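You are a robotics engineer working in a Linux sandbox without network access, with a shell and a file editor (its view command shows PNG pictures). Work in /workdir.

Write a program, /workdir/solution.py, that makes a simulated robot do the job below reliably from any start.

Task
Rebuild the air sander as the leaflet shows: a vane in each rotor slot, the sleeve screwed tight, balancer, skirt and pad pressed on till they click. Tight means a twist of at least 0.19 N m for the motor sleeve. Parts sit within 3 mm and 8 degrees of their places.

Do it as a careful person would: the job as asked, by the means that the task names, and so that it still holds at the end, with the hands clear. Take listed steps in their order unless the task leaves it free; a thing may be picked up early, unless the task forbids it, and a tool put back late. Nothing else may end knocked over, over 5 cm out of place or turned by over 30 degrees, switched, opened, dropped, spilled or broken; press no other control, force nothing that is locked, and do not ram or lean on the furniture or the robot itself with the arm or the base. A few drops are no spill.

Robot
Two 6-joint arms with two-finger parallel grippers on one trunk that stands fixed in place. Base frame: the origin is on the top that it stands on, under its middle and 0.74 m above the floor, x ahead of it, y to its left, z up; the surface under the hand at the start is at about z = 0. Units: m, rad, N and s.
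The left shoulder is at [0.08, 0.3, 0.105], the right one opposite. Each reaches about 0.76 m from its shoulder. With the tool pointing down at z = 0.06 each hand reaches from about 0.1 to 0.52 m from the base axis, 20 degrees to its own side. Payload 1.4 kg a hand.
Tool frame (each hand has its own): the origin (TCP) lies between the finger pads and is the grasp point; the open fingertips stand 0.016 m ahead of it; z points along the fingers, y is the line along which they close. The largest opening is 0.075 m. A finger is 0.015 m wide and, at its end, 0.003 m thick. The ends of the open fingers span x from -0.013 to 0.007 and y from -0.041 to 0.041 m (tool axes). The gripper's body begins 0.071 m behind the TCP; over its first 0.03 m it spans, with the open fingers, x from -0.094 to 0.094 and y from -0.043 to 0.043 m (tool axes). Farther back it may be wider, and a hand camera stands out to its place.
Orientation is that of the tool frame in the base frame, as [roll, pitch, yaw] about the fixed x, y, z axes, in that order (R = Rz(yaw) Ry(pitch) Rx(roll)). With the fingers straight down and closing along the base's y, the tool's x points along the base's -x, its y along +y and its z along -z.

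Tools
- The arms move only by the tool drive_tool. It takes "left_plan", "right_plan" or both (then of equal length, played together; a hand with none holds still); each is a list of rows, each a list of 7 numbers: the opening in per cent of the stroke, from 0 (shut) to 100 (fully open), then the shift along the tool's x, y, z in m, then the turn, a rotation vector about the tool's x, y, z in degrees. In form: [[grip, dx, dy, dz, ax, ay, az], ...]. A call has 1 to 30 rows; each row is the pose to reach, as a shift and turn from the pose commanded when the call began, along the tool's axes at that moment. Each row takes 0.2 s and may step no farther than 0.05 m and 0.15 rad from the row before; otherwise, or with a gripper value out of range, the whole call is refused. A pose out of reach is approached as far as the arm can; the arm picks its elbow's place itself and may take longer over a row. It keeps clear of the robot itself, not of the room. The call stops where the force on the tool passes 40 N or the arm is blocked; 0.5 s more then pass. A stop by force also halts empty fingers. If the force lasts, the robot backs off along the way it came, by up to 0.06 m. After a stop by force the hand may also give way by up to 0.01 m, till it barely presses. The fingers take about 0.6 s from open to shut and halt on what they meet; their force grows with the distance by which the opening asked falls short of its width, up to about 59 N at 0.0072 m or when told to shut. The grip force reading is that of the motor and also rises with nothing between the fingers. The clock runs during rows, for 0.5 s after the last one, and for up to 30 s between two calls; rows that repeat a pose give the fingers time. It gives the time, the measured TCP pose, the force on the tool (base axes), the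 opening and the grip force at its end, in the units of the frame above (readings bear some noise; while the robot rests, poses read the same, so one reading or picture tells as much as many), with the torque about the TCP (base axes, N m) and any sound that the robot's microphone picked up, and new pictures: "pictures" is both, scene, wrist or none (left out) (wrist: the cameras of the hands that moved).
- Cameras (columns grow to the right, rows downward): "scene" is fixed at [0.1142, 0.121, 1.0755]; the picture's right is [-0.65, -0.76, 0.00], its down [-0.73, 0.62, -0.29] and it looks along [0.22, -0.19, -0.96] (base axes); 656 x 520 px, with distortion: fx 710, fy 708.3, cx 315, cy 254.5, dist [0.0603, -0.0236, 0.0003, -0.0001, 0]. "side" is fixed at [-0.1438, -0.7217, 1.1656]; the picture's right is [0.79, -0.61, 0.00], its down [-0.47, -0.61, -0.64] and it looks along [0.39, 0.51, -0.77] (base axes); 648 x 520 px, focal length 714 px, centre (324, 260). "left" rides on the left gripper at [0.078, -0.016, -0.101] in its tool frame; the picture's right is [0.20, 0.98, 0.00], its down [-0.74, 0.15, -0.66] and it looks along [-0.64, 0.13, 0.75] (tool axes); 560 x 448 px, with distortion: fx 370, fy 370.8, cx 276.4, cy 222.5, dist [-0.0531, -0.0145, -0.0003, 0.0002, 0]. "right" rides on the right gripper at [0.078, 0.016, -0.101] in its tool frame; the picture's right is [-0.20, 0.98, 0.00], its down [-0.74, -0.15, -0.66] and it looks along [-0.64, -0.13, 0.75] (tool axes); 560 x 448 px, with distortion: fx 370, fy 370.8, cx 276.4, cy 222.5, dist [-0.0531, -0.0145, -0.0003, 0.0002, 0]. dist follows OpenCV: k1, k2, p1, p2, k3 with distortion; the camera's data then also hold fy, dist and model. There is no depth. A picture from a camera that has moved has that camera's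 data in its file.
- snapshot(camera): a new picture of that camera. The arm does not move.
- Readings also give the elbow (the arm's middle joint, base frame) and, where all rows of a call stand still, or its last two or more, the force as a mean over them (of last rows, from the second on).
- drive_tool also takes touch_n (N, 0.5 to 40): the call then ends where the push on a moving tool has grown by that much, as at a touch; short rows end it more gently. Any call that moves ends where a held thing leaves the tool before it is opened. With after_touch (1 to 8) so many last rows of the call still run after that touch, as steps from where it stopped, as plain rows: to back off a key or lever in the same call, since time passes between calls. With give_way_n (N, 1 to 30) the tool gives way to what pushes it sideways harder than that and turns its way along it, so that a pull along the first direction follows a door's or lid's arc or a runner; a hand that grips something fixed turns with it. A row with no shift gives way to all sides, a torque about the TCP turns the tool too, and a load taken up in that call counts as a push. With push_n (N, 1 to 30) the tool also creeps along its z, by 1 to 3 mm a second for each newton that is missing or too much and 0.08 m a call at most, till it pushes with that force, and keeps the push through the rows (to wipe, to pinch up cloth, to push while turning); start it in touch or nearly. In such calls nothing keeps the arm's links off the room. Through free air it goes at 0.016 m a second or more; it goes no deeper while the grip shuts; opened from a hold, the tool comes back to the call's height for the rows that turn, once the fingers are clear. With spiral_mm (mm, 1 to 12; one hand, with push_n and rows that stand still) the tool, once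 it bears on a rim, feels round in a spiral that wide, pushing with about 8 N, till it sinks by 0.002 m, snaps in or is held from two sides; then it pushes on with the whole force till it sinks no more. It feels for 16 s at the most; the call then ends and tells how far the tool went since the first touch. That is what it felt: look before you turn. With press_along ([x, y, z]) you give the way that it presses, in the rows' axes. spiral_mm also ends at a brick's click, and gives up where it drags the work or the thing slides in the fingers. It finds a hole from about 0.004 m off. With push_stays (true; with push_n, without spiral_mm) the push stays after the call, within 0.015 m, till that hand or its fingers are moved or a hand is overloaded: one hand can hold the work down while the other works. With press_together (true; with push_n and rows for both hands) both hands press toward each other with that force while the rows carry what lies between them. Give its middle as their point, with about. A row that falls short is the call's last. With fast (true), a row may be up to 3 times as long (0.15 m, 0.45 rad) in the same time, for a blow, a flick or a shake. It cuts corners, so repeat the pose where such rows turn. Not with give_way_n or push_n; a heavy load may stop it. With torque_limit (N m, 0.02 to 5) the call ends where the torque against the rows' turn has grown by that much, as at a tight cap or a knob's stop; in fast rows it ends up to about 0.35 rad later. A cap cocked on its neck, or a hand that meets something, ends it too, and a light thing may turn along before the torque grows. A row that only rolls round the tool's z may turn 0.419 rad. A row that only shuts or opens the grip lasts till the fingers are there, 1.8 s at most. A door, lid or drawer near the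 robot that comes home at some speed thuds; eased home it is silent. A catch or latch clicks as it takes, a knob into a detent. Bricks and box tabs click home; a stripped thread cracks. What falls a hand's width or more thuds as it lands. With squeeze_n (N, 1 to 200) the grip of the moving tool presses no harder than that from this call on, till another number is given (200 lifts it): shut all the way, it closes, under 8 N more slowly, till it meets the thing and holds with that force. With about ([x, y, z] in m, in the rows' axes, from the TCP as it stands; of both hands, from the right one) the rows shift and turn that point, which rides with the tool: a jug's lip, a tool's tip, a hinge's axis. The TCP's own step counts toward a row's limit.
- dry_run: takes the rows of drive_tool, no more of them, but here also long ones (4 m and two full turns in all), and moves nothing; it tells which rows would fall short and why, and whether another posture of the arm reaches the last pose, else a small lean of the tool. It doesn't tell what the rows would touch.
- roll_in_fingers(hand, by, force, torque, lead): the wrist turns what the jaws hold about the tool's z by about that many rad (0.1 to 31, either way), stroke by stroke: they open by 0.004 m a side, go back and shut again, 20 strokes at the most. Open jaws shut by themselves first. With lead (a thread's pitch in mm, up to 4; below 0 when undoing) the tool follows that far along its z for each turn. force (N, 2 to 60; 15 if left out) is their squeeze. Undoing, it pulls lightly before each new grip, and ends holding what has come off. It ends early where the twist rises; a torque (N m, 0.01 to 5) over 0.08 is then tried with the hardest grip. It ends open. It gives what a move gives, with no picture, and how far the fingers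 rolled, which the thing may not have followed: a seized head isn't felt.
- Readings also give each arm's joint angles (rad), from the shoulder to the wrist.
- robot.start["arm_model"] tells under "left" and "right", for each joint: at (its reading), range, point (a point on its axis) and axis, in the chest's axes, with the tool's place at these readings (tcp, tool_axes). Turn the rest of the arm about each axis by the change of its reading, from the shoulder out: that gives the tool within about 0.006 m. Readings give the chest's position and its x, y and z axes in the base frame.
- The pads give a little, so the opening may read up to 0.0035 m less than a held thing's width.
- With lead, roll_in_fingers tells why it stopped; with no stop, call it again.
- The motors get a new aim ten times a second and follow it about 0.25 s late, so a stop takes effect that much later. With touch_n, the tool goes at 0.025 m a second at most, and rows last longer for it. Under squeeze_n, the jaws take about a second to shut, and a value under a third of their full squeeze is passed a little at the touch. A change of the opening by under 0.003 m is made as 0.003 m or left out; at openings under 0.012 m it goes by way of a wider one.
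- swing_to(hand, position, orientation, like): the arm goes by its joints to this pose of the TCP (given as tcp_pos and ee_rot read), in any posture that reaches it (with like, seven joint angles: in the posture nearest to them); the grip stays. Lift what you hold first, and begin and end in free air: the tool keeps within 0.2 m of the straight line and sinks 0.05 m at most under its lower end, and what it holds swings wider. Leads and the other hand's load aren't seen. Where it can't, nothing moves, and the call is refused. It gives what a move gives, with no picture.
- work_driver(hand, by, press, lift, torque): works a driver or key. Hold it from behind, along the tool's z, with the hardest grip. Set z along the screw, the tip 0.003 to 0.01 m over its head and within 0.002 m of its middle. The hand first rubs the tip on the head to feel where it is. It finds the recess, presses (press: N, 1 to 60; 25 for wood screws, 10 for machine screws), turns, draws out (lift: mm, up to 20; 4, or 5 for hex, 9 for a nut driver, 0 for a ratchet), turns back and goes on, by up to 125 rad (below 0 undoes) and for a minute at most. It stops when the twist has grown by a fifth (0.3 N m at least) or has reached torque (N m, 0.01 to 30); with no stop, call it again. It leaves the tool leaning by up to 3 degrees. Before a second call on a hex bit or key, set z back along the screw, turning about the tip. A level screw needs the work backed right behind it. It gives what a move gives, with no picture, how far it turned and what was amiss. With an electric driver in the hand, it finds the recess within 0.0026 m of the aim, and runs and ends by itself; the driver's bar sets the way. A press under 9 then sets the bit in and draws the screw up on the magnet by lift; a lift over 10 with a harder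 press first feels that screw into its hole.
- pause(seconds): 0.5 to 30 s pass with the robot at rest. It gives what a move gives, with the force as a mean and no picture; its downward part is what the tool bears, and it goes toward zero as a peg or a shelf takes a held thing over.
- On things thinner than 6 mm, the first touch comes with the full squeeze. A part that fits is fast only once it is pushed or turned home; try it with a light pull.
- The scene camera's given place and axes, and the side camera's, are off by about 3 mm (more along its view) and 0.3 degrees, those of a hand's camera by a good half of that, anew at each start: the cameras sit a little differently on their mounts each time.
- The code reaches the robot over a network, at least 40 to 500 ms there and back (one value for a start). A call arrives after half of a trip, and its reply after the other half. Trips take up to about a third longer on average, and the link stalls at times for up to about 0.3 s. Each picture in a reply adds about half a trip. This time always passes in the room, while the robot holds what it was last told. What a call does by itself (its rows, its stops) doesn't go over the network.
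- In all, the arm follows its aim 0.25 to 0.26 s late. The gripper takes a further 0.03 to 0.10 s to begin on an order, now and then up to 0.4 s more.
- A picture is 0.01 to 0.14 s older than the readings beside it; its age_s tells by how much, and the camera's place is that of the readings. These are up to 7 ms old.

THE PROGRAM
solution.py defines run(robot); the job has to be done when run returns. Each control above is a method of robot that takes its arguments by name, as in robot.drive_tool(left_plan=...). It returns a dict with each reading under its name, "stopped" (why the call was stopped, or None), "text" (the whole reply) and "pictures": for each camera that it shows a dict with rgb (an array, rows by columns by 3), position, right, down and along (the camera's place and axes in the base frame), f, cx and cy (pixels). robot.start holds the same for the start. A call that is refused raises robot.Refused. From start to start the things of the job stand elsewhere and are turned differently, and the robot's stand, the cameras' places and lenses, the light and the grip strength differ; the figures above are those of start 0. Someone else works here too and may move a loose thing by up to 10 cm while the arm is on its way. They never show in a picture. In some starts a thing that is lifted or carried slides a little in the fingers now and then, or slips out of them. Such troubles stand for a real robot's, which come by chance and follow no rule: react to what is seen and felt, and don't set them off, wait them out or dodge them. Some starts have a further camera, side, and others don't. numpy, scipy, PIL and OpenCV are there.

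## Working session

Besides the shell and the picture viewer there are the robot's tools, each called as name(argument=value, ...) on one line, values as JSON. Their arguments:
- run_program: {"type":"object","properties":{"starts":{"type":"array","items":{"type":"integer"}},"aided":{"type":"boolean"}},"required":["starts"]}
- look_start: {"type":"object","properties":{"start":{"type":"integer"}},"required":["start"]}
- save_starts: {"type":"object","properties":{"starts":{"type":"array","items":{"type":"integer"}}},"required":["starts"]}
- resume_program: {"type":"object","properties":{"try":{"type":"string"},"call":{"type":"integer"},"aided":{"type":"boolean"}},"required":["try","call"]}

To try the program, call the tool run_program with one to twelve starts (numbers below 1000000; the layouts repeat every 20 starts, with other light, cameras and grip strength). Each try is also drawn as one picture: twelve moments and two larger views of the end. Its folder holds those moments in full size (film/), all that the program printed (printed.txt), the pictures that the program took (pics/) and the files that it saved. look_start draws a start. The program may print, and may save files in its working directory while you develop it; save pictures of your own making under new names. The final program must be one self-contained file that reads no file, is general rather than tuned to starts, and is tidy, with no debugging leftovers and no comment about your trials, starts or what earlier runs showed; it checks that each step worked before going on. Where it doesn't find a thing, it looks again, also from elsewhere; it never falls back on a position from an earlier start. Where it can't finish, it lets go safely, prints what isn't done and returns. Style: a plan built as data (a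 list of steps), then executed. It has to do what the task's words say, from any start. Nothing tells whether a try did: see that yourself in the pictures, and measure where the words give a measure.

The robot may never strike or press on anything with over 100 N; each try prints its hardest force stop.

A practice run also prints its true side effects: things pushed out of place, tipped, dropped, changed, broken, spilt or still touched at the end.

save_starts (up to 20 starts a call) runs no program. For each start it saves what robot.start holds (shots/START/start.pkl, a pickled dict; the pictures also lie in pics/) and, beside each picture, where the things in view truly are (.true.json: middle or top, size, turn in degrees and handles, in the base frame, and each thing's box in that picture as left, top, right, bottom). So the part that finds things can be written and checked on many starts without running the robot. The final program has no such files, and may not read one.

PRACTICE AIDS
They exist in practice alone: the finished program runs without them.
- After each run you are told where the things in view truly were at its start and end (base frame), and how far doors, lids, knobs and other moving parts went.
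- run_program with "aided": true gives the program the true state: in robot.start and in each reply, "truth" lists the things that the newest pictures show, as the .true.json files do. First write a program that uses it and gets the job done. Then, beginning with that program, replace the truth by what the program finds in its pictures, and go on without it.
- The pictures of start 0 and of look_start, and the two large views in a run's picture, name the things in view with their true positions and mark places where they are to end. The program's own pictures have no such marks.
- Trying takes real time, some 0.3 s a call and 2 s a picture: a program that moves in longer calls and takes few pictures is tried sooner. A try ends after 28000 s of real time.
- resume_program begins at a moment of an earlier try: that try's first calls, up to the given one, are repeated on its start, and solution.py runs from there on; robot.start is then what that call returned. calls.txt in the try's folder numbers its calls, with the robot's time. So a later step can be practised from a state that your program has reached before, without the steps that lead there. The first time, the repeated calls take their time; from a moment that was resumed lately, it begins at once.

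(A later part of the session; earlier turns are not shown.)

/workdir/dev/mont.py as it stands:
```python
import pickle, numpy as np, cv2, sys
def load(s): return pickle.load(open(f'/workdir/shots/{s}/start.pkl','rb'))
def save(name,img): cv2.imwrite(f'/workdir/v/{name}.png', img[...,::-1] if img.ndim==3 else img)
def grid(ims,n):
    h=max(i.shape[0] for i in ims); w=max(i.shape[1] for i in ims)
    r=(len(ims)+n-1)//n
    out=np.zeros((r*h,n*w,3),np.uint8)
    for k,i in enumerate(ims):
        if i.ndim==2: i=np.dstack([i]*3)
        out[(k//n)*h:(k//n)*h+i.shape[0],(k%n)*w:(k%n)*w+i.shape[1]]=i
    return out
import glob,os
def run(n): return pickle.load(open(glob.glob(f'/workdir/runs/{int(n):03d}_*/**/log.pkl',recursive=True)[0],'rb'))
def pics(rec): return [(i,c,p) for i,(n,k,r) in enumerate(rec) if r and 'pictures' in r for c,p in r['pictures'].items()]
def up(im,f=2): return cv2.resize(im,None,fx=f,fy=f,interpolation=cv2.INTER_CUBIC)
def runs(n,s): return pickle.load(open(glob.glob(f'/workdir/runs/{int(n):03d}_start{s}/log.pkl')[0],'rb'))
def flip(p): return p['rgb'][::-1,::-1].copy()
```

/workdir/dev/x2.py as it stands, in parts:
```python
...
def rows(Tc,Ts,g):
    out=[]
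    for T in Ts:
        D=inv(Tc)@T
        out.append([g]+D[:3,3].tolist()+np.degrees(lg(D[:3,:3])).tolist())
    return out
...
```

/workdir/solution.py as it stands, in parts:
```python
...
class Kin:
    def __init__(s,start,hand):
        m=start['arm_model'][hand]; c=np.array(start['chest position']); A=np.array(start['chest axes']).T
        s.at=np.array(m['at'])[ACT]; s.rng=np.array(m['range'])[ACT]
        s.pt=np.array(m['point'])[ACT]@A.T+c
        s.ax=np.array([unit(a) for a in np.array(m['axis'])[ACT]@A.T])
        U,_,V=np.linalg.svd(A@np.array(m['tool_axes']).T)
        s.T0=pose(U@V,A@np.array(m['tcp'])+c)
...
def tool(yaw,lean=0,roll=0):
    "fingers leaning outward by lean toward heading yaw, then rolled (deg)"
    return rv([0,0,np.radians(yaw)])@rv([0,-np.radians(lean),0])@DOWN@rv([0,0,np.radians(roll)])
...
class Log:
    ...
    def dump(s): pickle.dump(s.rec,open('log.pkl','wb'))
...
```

View /workdir/start0/pics/000_scene.png

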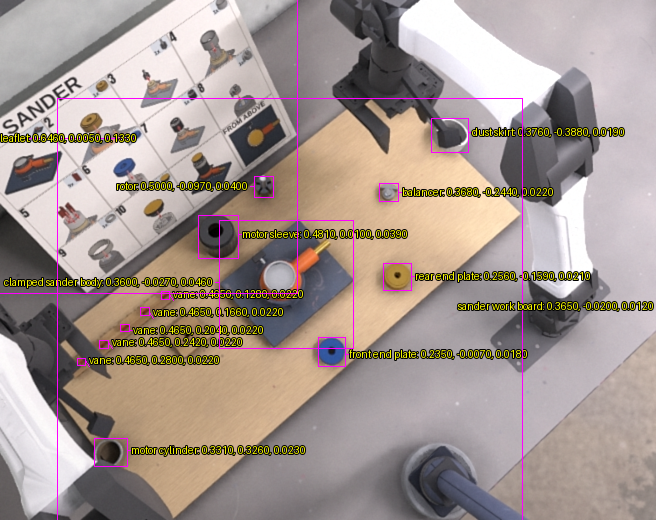

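```bash
cd /workdir/dev; cat > t.py <<'E'
from mont import *
rec=run(3); P=pics(rec)
for i,(c,cam,p) in enumerate(P): print(i,c,cam,rec[c][1].get('_tag'))
ims=[flip(p) for i,(c,cam,p) in enumerate(P) if i in (16,17,18,19,20,21)]
save('a',grid(ims,3))
ims=[flip(p) for i,(c,cam,p) in enumerate(P) if i in (22,23,25,26,27,24)]
save('b',grid(ims,3))
E
python3 t.py
```

```text
0 0 scene None
1 0 right None
2 0 left None
3 0 side None
4 2 left 
5 4 left 
6 6 left 
7 8 left 
8 10 left 
9 12 left 
10 14 right 
11 16 right 
12 18 right 
13 20 right 
14 22 right 
15 24 right 
16 26 right 
17 28 right 
18 30 right 
19 32 right 
20 34 right 
21 36 right 
22 38 right 
23 40 right 
24 42 right 
25 44 left 
26 46 left 
27 48 left 
28 50 left 
29 51 scene 
```

View /workdir/v/a.png

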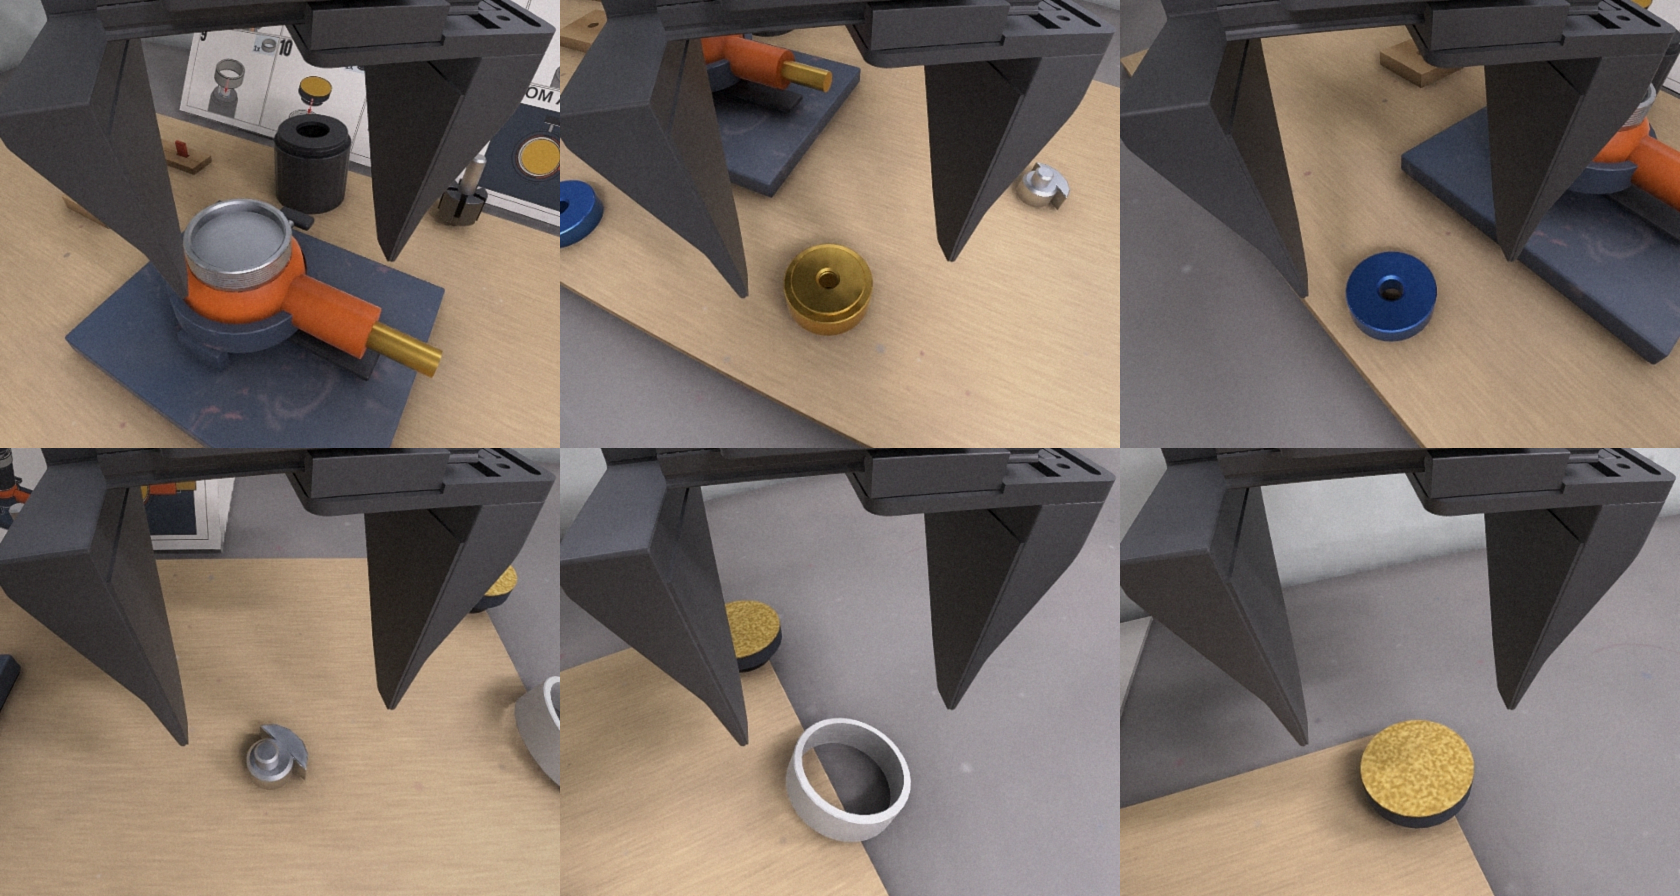

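View /workdir/v/b.png

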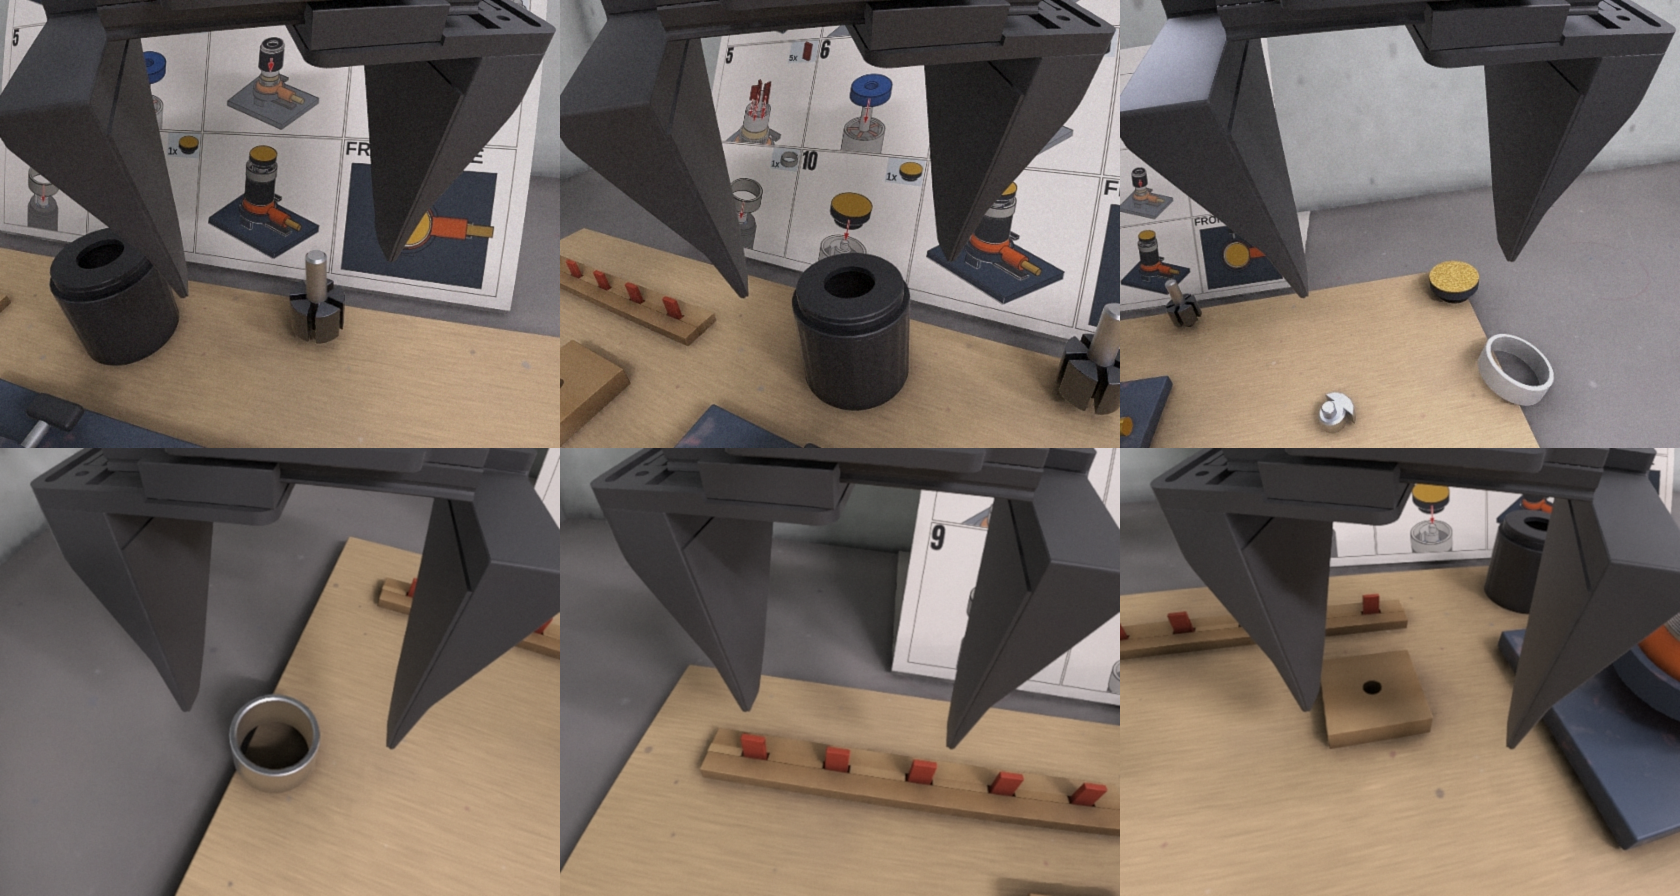

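```bash
cd /workdir/dev; cat > t.py <<'E'
from mont import *
rec=run(3); P=pics(rec)
ims=[up(flip(p)[40:340,130:430],3) for i,(c,cam,p) in enumerate(P) if i in (6,7,8,9)]
save('a',grid(ims,2))
ims=[up(flip(p)[40:340,130:430],3) for i,(c,cam,p) in enumerate(P) if i in (11,12,13,14)]
save('b',grid(ims,2))
E
python3 t.py; cat ../shots/0/pics/*scene.true.json | head -80
```

```text
{"time_s": 0.0, "things": [{"name": "rear end plate", "centre": [0.256, -0.159, 0.021], "size": [0.04, 0.04, 0.017], "yaw": -102.0, "tilt": 0, "foot_top_z": [0.012, 0.029], "box": [383, 263, 411, 290]}, {"name": "rotor", "centre": [0.5, -0.097, 0.04], "size": [0.028, 0.028, 0.056], "yaw": 109.0, "tilt": 0, "foot_top_z": [0.012, 0.068], "box": [254, 176, 273, 197]}, {"name": "motor cylinder", "centre": [0.331, 0.326, 0.023], "size": [0.04, 0.04, 0.022], "yaw": -84.0, "tilt": 0, "foot_top_z": [0.012, 0.034], "box": [94, 438, 127, 466]}, {"name": "vane", "centre": [0.465, 0.28, 0.022], "size": [0.01, 0.003, 0.02], "yaw": -90.0, "tilt": 0, "foot_top_z": [0.012, 0.032], "box": [77, 358, 85, 365]}, {"name": "vane", "centre": [0.465, 0.242, 0.022], "size": [0.01, 0.003, 0.02], "yaw": -90.0, "tilt": 0, "foot_top_z": [0.012, 0.032], "box": [99, 340, 108, 348]}, {"name": "vane", "centre": [0.465, 0.204, 0.022], "size": [0.01, 0.003, 0.02], "yaw": -90.0, "tilt": 0, "foot_top_z": [0.012, 0.032], "box": [120, 324, 129, 331]}, {"name": "vane", "centre": [0.465, 0.166, 0.022], "size": [0.01, 0.003, 0.02], "yaw": -90.0, "tilt": 0, "foot_top_z": [0.012, 0.032], "box": [140, 307, 149, 315]}, {"name": "vane", "centre": [0.465, 0.128, 0.022], "size": [0.01, 0.003, 0.02], "yaw": -90.0, "tilt": 0, "foot_top_z": [0.012, 0.032], "box": [161, 291, 169, 299]}, {"name": "front end plate", "centre": [0.235, -0.007, 0.018],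 "size": [0.04, 0.04, 0.011], "yaw": -140.0, "tilt": 0, "foot_top_z": [0.012, 0.023], "box": [318, 337, 345, 366]}, {"name": "motor sleeve", "centre": [0.481, 0.01, 0.039], "size": [0.055, 0.055, 0.055], "yaw": -32.0, "tilt": 0, "foot_top_z": [0.012, 0.067], "box": [198, 215, 238, 258]}, {"name": "balancer", "centre": [0.368, -0.244, 0.022], "size": [0.026, 0.03, 0.02], "yaw": 132.0, "tilt": 0, "foot_top_z": [0.012, 0.032], "box": [379, 183, 398, 201]}, {"name": "dust skirt", "centre": [0.376, -0.388, 0.019], "size": [0.057, 0.057, 0.018], "yaw": 117.0, "tilt": 21, "foot_top_z": [-0.003, 0.041], "box": [431, 118, 468, 152]}, {"name": "sanding pad", "centre": [0.484, -0.369, 0.023], "size": [0.05, 0.05, 0.022], "yaw": 1.0, "tilt": 0, "foot_top_z": [0.012, 0.034]}, {"name": "clamped sander body", "centre": [0.36, -0.027, 0.046], "size": [0.164, 0.13, 0.068], "yaw": -90.0, "tilt": 0, "foot_top_z": [0.012, 0.08], "box": [219, 220, 353, 348]}, {"name": "sander work board", "centre": [0.365, -0.02, 0.012], "size": [0.72, 0.32, 0.024], "yaw": -90.0, "tilt": 0, "foot_top_z": [0.0, 0.024], "box": [57, 98, 522, 520]}, {"name": "leaflet", "centre": [0.646, 0.005, 0.133], "size": [0.42, 0.193, 0.265], "yaw": -91.0, "tilt": 0, "foot_top_z": [0.0, 0.265], "box": [-30, -19, 297, 293]}]}
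```

View /workdir/v/a.png

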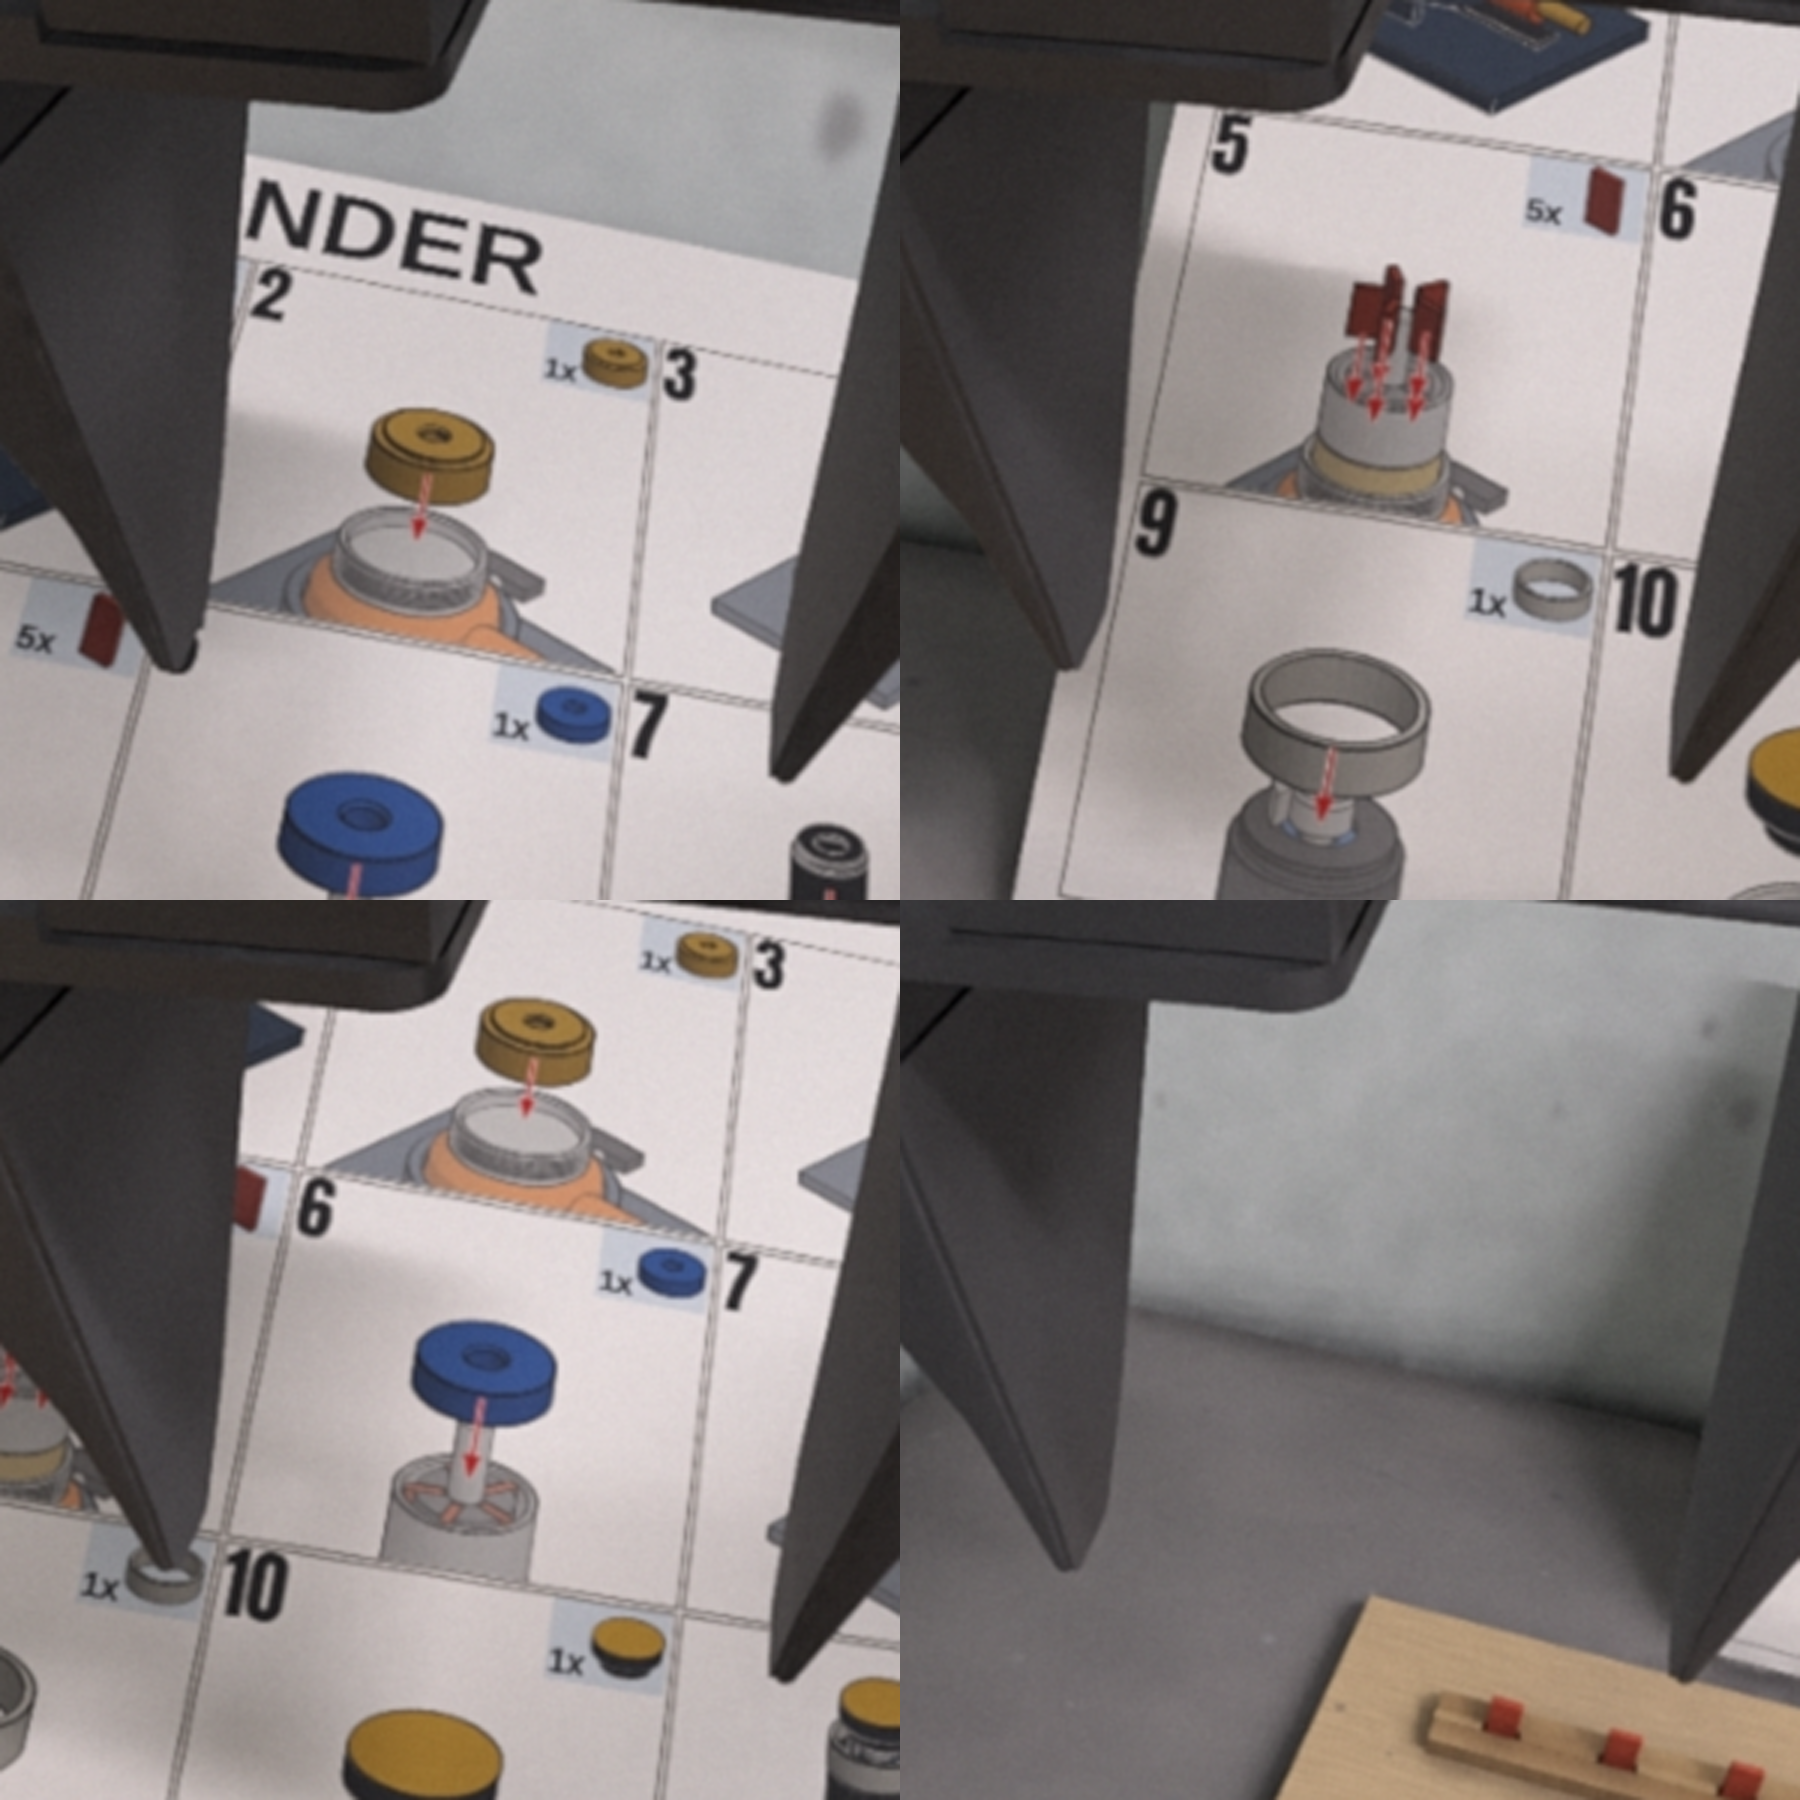

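View /workdir/v/b.png

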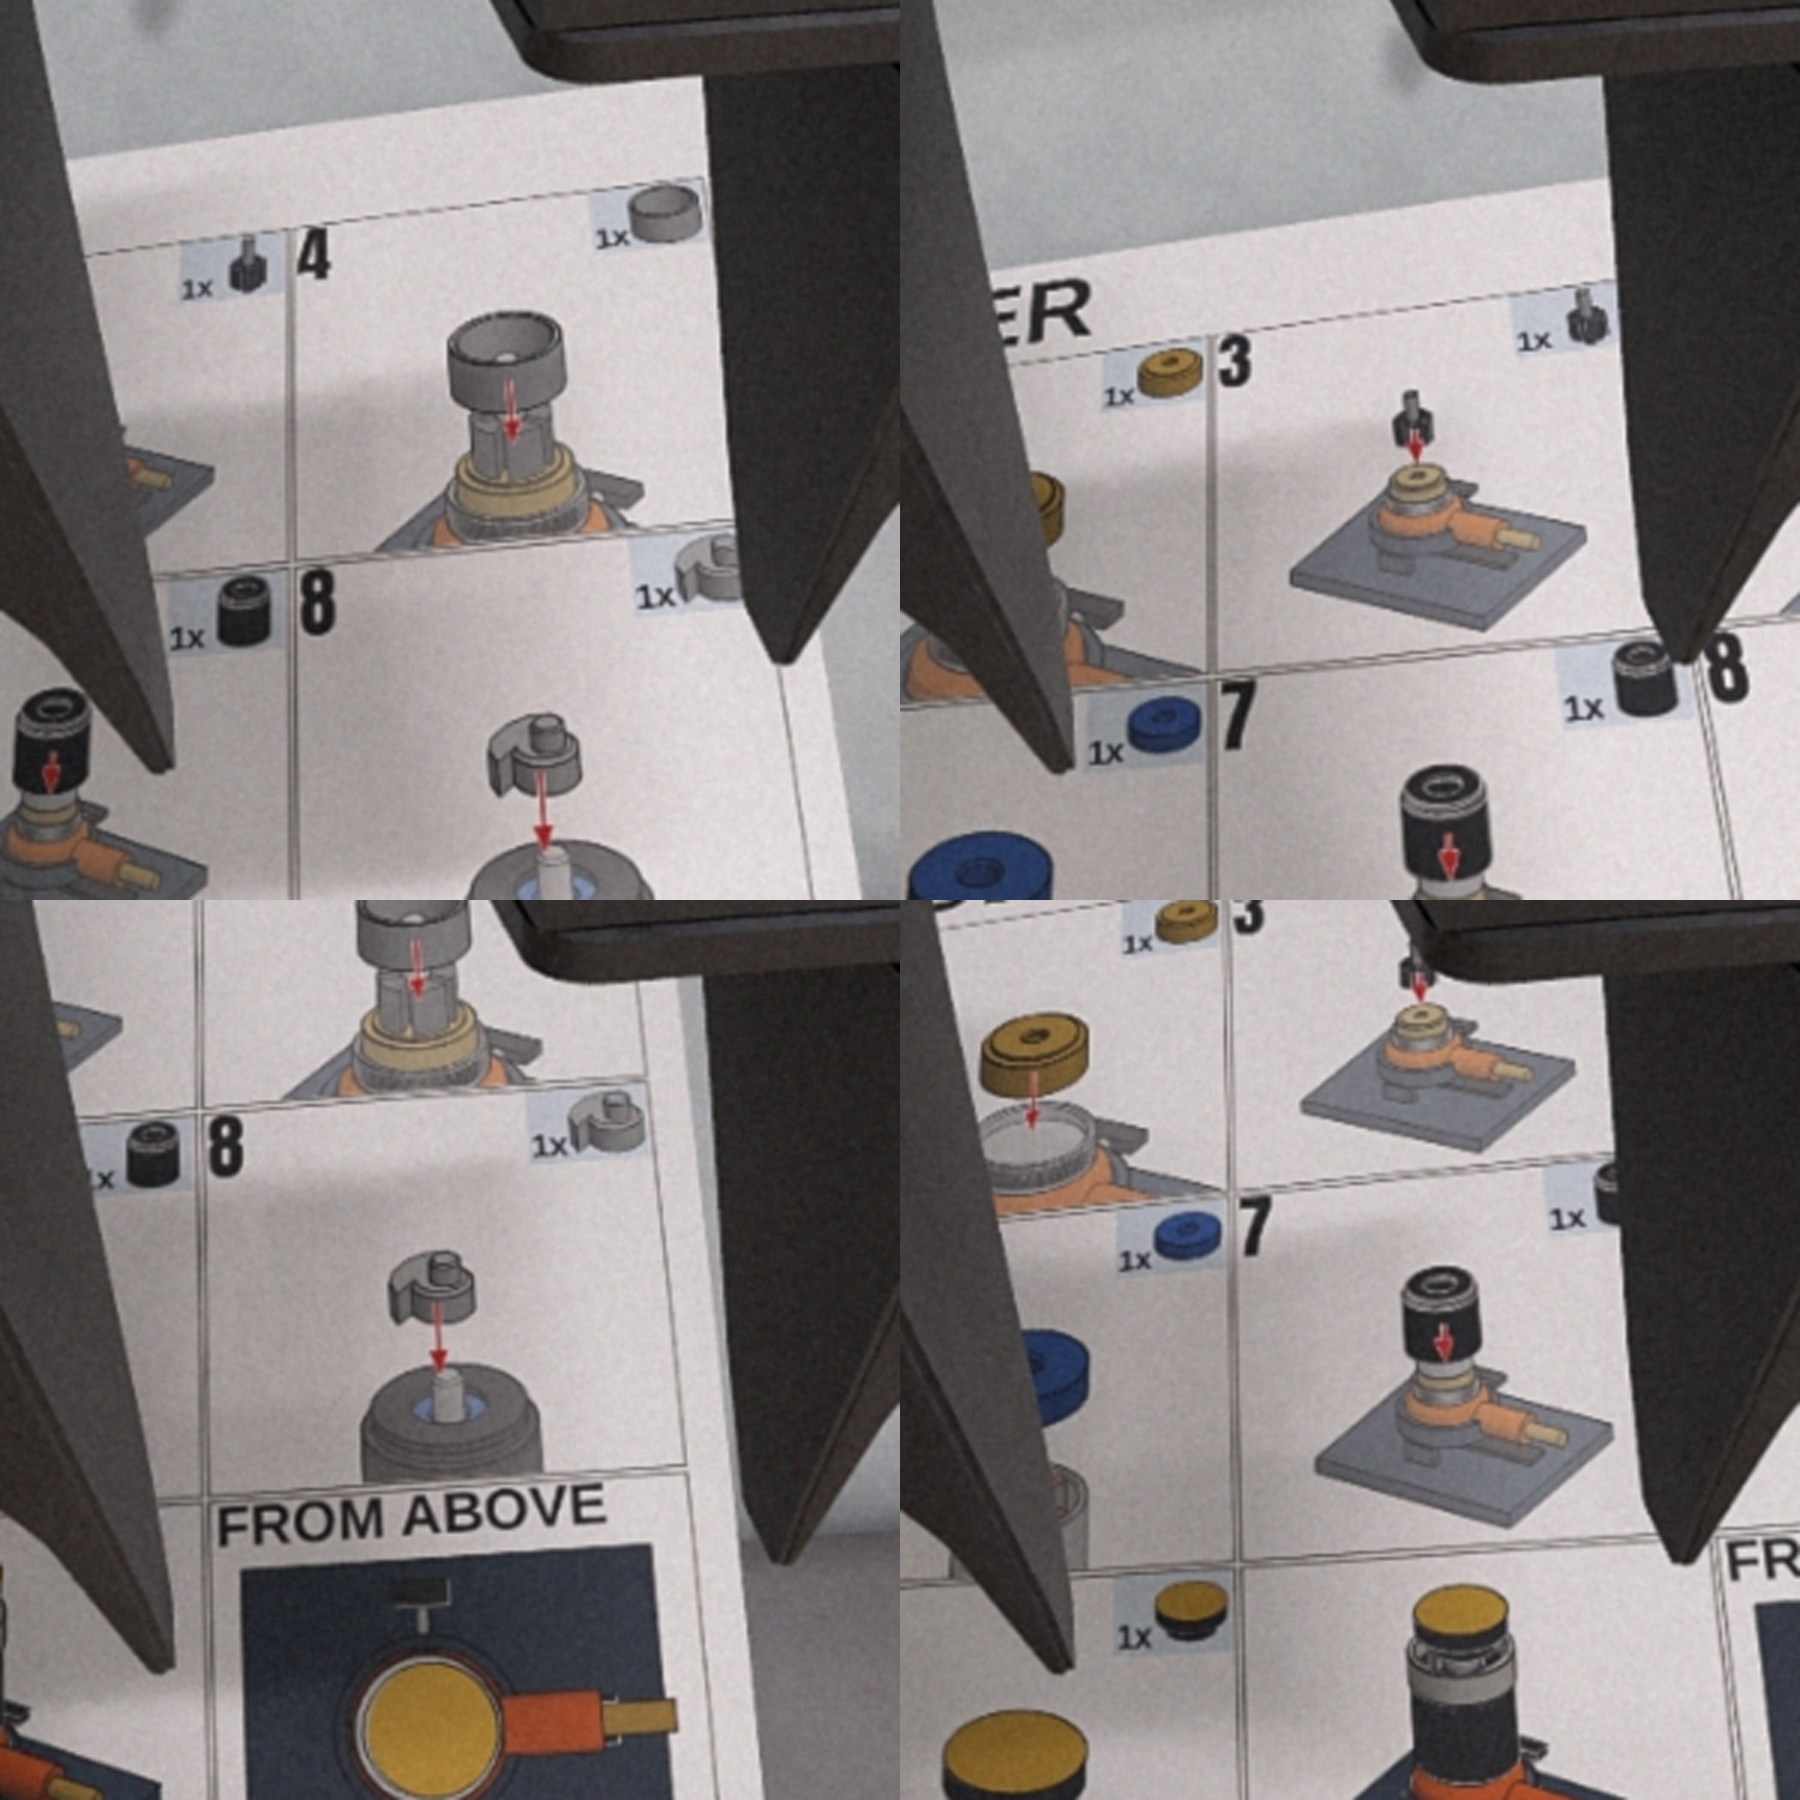

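```bash
mkdir -p /workdir/src && cd /workdir/src && cat > a_base.py <<'E'
import functools

import cv2
import numpy as np
from scipy.spatial import ConvexHull
from scipy.spatial.transform import Rotation

MM = 0.001
DEG = np.pi / 180
UP = np.array([0.0, 0.0, 1.0])
HANDS = ("left", "right")


# ---------------------------------------------------------------- poses

def rot(vector):
    return cv2.Rodrigues(np.array(vector, float))[0]


def rotvec(R):
    return Rotation.from_matrix(R).as_rotvec()


def unit(v):
    return np.asarray(v, float) / max(np.linalg.norm(v), 1e-12)


def pose(R, p=(0, 0, 0)):
    T = np.eye(4)
    T[:3, :3], T[:3, 3] = R, p
    return T


def shift(x=0.0, y=0.0, z=0.0):
    return pose(np.eye(3), [x, y, z])


def turn(x=0.0, y=0.0, z=0.0):
    return pose(rot([x, y, z]))


def inv(T):
    return pose(T[:3, :3].T, -T[:3, :3].T @ T[:3, 3])


def apply(T, points):
    return np.asarray(points) @ T[:3, :3].T + T[:3, 3]


def moved(T, twist, about):
    """The pose shifted by twist[:3] and turned by twist[3:] about a point."""
    R = rot(twist[3:])
    return pose(R, about + twist[:3] - R @ about) @ T


def twist_to(goal, T, about):
    """The twist that moved() needs to bring T to the goal."""
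    D = goal @ inv(T)
    return np.r_[apply(D, about) - about, rotvec(D[:3, :3])]


def skew(v):
    return np.cross(np.eye(3), v)


def wrap(angle, period=2 * np.pi):
    return (angle + period / 2) % period - period / 2


def tool_axes(heading, lean=0.0, roll=0.0):
    """The fingers down, then leaning toward the heading, then rolled about themselves."""
    return rot([0, 0, heading]) @ rot([0, -lean, 0]) @ np.diag([-1.0, 1, -1]) @ rot([0, 0, roll])


E
cat > d_chain.py <<'E'
# ---------------------------------------------------------------- arms

JOINTS = [0, 1, 3, 4, 5, 6]


class Chain:
    """The kinematics of one arm as its motors read. Works on single postures and on stacks of them."""

    def __init__(self, start, hand):
        model = start["arm_model"][hand]
        chest = pose(np.array(start["chest axes"]).T, start["chest position"])
        self.at, self.range = np.array(model["at"])[JOINTS], np.array(model["range"])[JOINTS]
        self.point = apply(chest, np.array(model["point"])[JOINTS])
        self.axis = np.array([unit(chest[:3, :3] @ model["axis"][j]) for j in JOINTS])
        u, _, v = np.linalg.svd(np.array(model["tool_axes"]).T)
        self.tool = chest @ pose(u @ v, model["tcp"])
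        self.screws = np.zeros((6, 4, 4))
        for screw, axis, point in zip(self.screws, self.axis, self.point):
            screw[:3, :3], screw[:3, 3] = skew(axis), np.cross(point, axis)

    def links(self, q):
        """The tool's pose, and a point and the direction of each joint's axis."""
        angle = (np.asarray(q) - self.at)[..., None, None]
        steps = np.eye(4) + np.sin(angle) * self.screws + (1 - np.cos(angle)) * (self.screws @ self.screws)
        T, points, axes = np.eye(4), [], []
        for i in range(6):
            T = T @ steps[..., i, :, :]
            points.append(T[..., :3, :3] @ self.point[i] + T[..., :3, 3])
            axes.append(T[..., :3, :3] @ self.axis[i])
        return T @ self.tool, np.stack(points, -2), np.stack(axes, -2)

    def forward(self, q):
        return self.links(q)[0]

    def jacobian(self, q, point=None):
        T, points, axes = self.links(q)
        point = T[..., None, :3, 3] if point is None else point
        return T, np.concatenate([np.cross(axes, point - points), axes], -1).swapaxes(-1, -2)

    def inverse(self, goal, q=None):
        """The joint angles for a tool pose, and how far they stay inside their ranges (negative: no such posture)."""
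        if q is None:
            q = np.tile(self.at, goal.shape[:-2] + (1,))
            to, now = goal[..., :2, 3] - self.point[0, :2], self.tool[:2, 3] - self.point[0, :2]
            q[..., 0] += (np.arctan2(to[..., 1], to[..., 0]) - np.arctan2(now[1], now[0])) * self.axis[0, 2]
            twist = self.forward(q)[..., :3, :3].swapaxes(-1, -2) @ goal[..., :3, :3]
            spin = np.arctan2(twist[..., 1, 0] - twist[..., 0, 1], twist[..., 0, 0] + twist[..., 1, 1])
            q[..., 5] += spin * np.sign(self.axis[5] @ self.tool[:3, 2])
        q = q + np.zeros(goal.shape[:-2] + (6,))
        for _ in range(25):
            T, J = self.jacobian(q)
            error = np.concatenate([goal[..., :3, 3] - T[..., :3, 3], rotvec(goal[..., :3, :3] @ T[..., :3, :3].swapaxes(-1, -2))], -1)
            miss = np.abs(error).max(-1)
            if miss.max() < 1e-6:
                break
            Jt = J.swapaxes(-1, -2)
            step = np.linalg.solve(Jt @ J + 1e-5 * np.eye(6), Jt @ error[..., None])[..., 0]
            q = q + step / np.maximum(1, np.abs(step).max(-1, keepdims=True) / 0.4)
        middle = self.range.mean(1)
        q = middle + wrap(q - middle)
        return q, np.where(miss < 1e-4, self.margin(q), -9.0)

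    def margin(self, q):
        return np.minimum(q - self.range[:, 0], self.range[:, 1] - q).min(-1)


E
cd /workdir/dev; cat > x4.py <<'E'
import pickle,time
def run(robot):
    out=[]
    try: go(robot,out)
    finally: pickle.dump(out,open('log.pkl','wb'))
def go(R,out):
    C={h:Chain(R.start,h) for h in HANDS}; aim={}; q={}
    def read(r):
        for h in HANDS: q[h]=C[h].inverse(pose(Rotation.from_euler('xyz',r[h+'_ee_rot']).as_matrix(),r[h+'_tcp_pos']),np.array(r[h+'_joint angles'])[JOINTS])[0]
    for h,s in zip(HANDS,(1,-1)):
        T=pose(tool_axes(-s*10*DEG,25*DEG),[.40,s*.25,.16])
        r=R.swing_to(hand=h,position=T[:3,3].tolist(),orientation=Rotation.from_matrix(T[:3,:3]).as_euler('xyz').tolist())
        aim[h]=C[h].inverse(T)[0]
    read(r); home=dict(aim)
    D=np.array([5,21,15,20,18,20])*1e-3
    def send(plans):
        k={}
        for h,P in plans.items():
            B=inv(C[h].forward(aim[h])); rows=[]
            for a in P:
                T=B@C[h].forward(a); rows.append([100.]+T[:3,3].tolist()+(rotvec(T[:3,:3])/DEG).tolist())
            k[h+'_plan']=rows
        q0=dict(q); a0=dict(aim)
        r=R.drive_tool(pictures='none',**k); read(r)
        for h in plans: aim[h]=plans[h][-1]
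        out.append(dict(q0=q0,a0=a0,plans=plans,q=dict(q),r={k:v for k,v in r.items() if k not in('pictures','truth')}))
        if r['stopped']: print(r['stopped'])
    rng=np.random.default_rng(1)
    t0=time.time()
    for i in range(120):
        hold=[1,2,4,7][i%4]; plans={}; goals={}
        for h in HANDS:
            mag=rng.choice([0,.002,.005,.015,.04],6); sg=np.where(rng.random(6)<.5+(home[h]-q[h])*5,1,-1)
            g=q[h]+mag*sg; goals[h]=g
            plans[h]=[g+D*np.sign(mag*sg)]*hold+[g]
        send(plans); out[-1].update(goal=goals,hold=hold)
        if i%10==9:
            send({h:[aim[h]]*5 for h in HANDS}); out[-1].update(goal=goals,hold=0)
    print(time.time()-t0, out[-1]['r']['text'])
E
cat ../src/a_base.py ../src/d_chain.py x4.py > ../solution.py
cat > t.py <<'E'
exec(open('../src/a_base.py').read()); exec(open('../src/d_chain.py').read())
from mont import *
import time
np.set_printoptions(precision=4,suppress=True)
C=Chain(load(0),'left'); print(C.range,C.point,C.axis,C.tool,C.at)
G=np.array([pose(tool_axes(a,.4,r),[.36,0,.12]) for a in np.linspace(-3,3,40) for r in (0,.5,1,2,3)])
t=time.time(); q,m=C.inverse(G); print(time.time()-t,(m>0).sum(),(m>-9).sum())
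t=time.time(); q,m=C.inverse(pose(tool_axes(-.7,.4,0),[.36,0,.12])); print(time.time()-t,q,m)
E
python3 t.py
```

```text
[[-2.5831  3.0194]
 [-1.5359  2.0595]
 [ 0.0349  3.0543]
 [-1.5359  1.5359]
 [ 0.0349  3.1067]
 [-2.0595  2.0595]] [[0.0599 0.2999 0.0643]
 [0.0799 0.2996 0.1052]
 [0.192  0.2983 0.3442]
 [0.444  0.2954 0.3549]
 [0.483  0.295  0.2807]
 [0.4432 0.295  0.2456]] [[ 0.      0.     -1.    ]
 [ 0.0116  0.9999  0.    ]
 [ 0.0116  0.9999  0.    ]
 [ 0.0116  0.9999  0.    ]
 [ 0.9999 -0.0116 -0.0072]
 [ 0.0074  0.0133  0.9999]] [[-1.     -0.0059 -0.0074  0.3983]
 [-0.0058  0.9999 -0.0133  0.293 ]
 [ 0.0075 -0.0132 -0.9999  0.115 ]
 [ 0.      0.      0.      1.    ]] [0.0115 0.4388 1.3298 1.3804 1.5574 0.0175]
0.018709659576416016 73 139
0.0009760856628417969 [0.7902 0.3857 1.3911 0.9663 1.6058 0.0832] 0.5695516359299615
```

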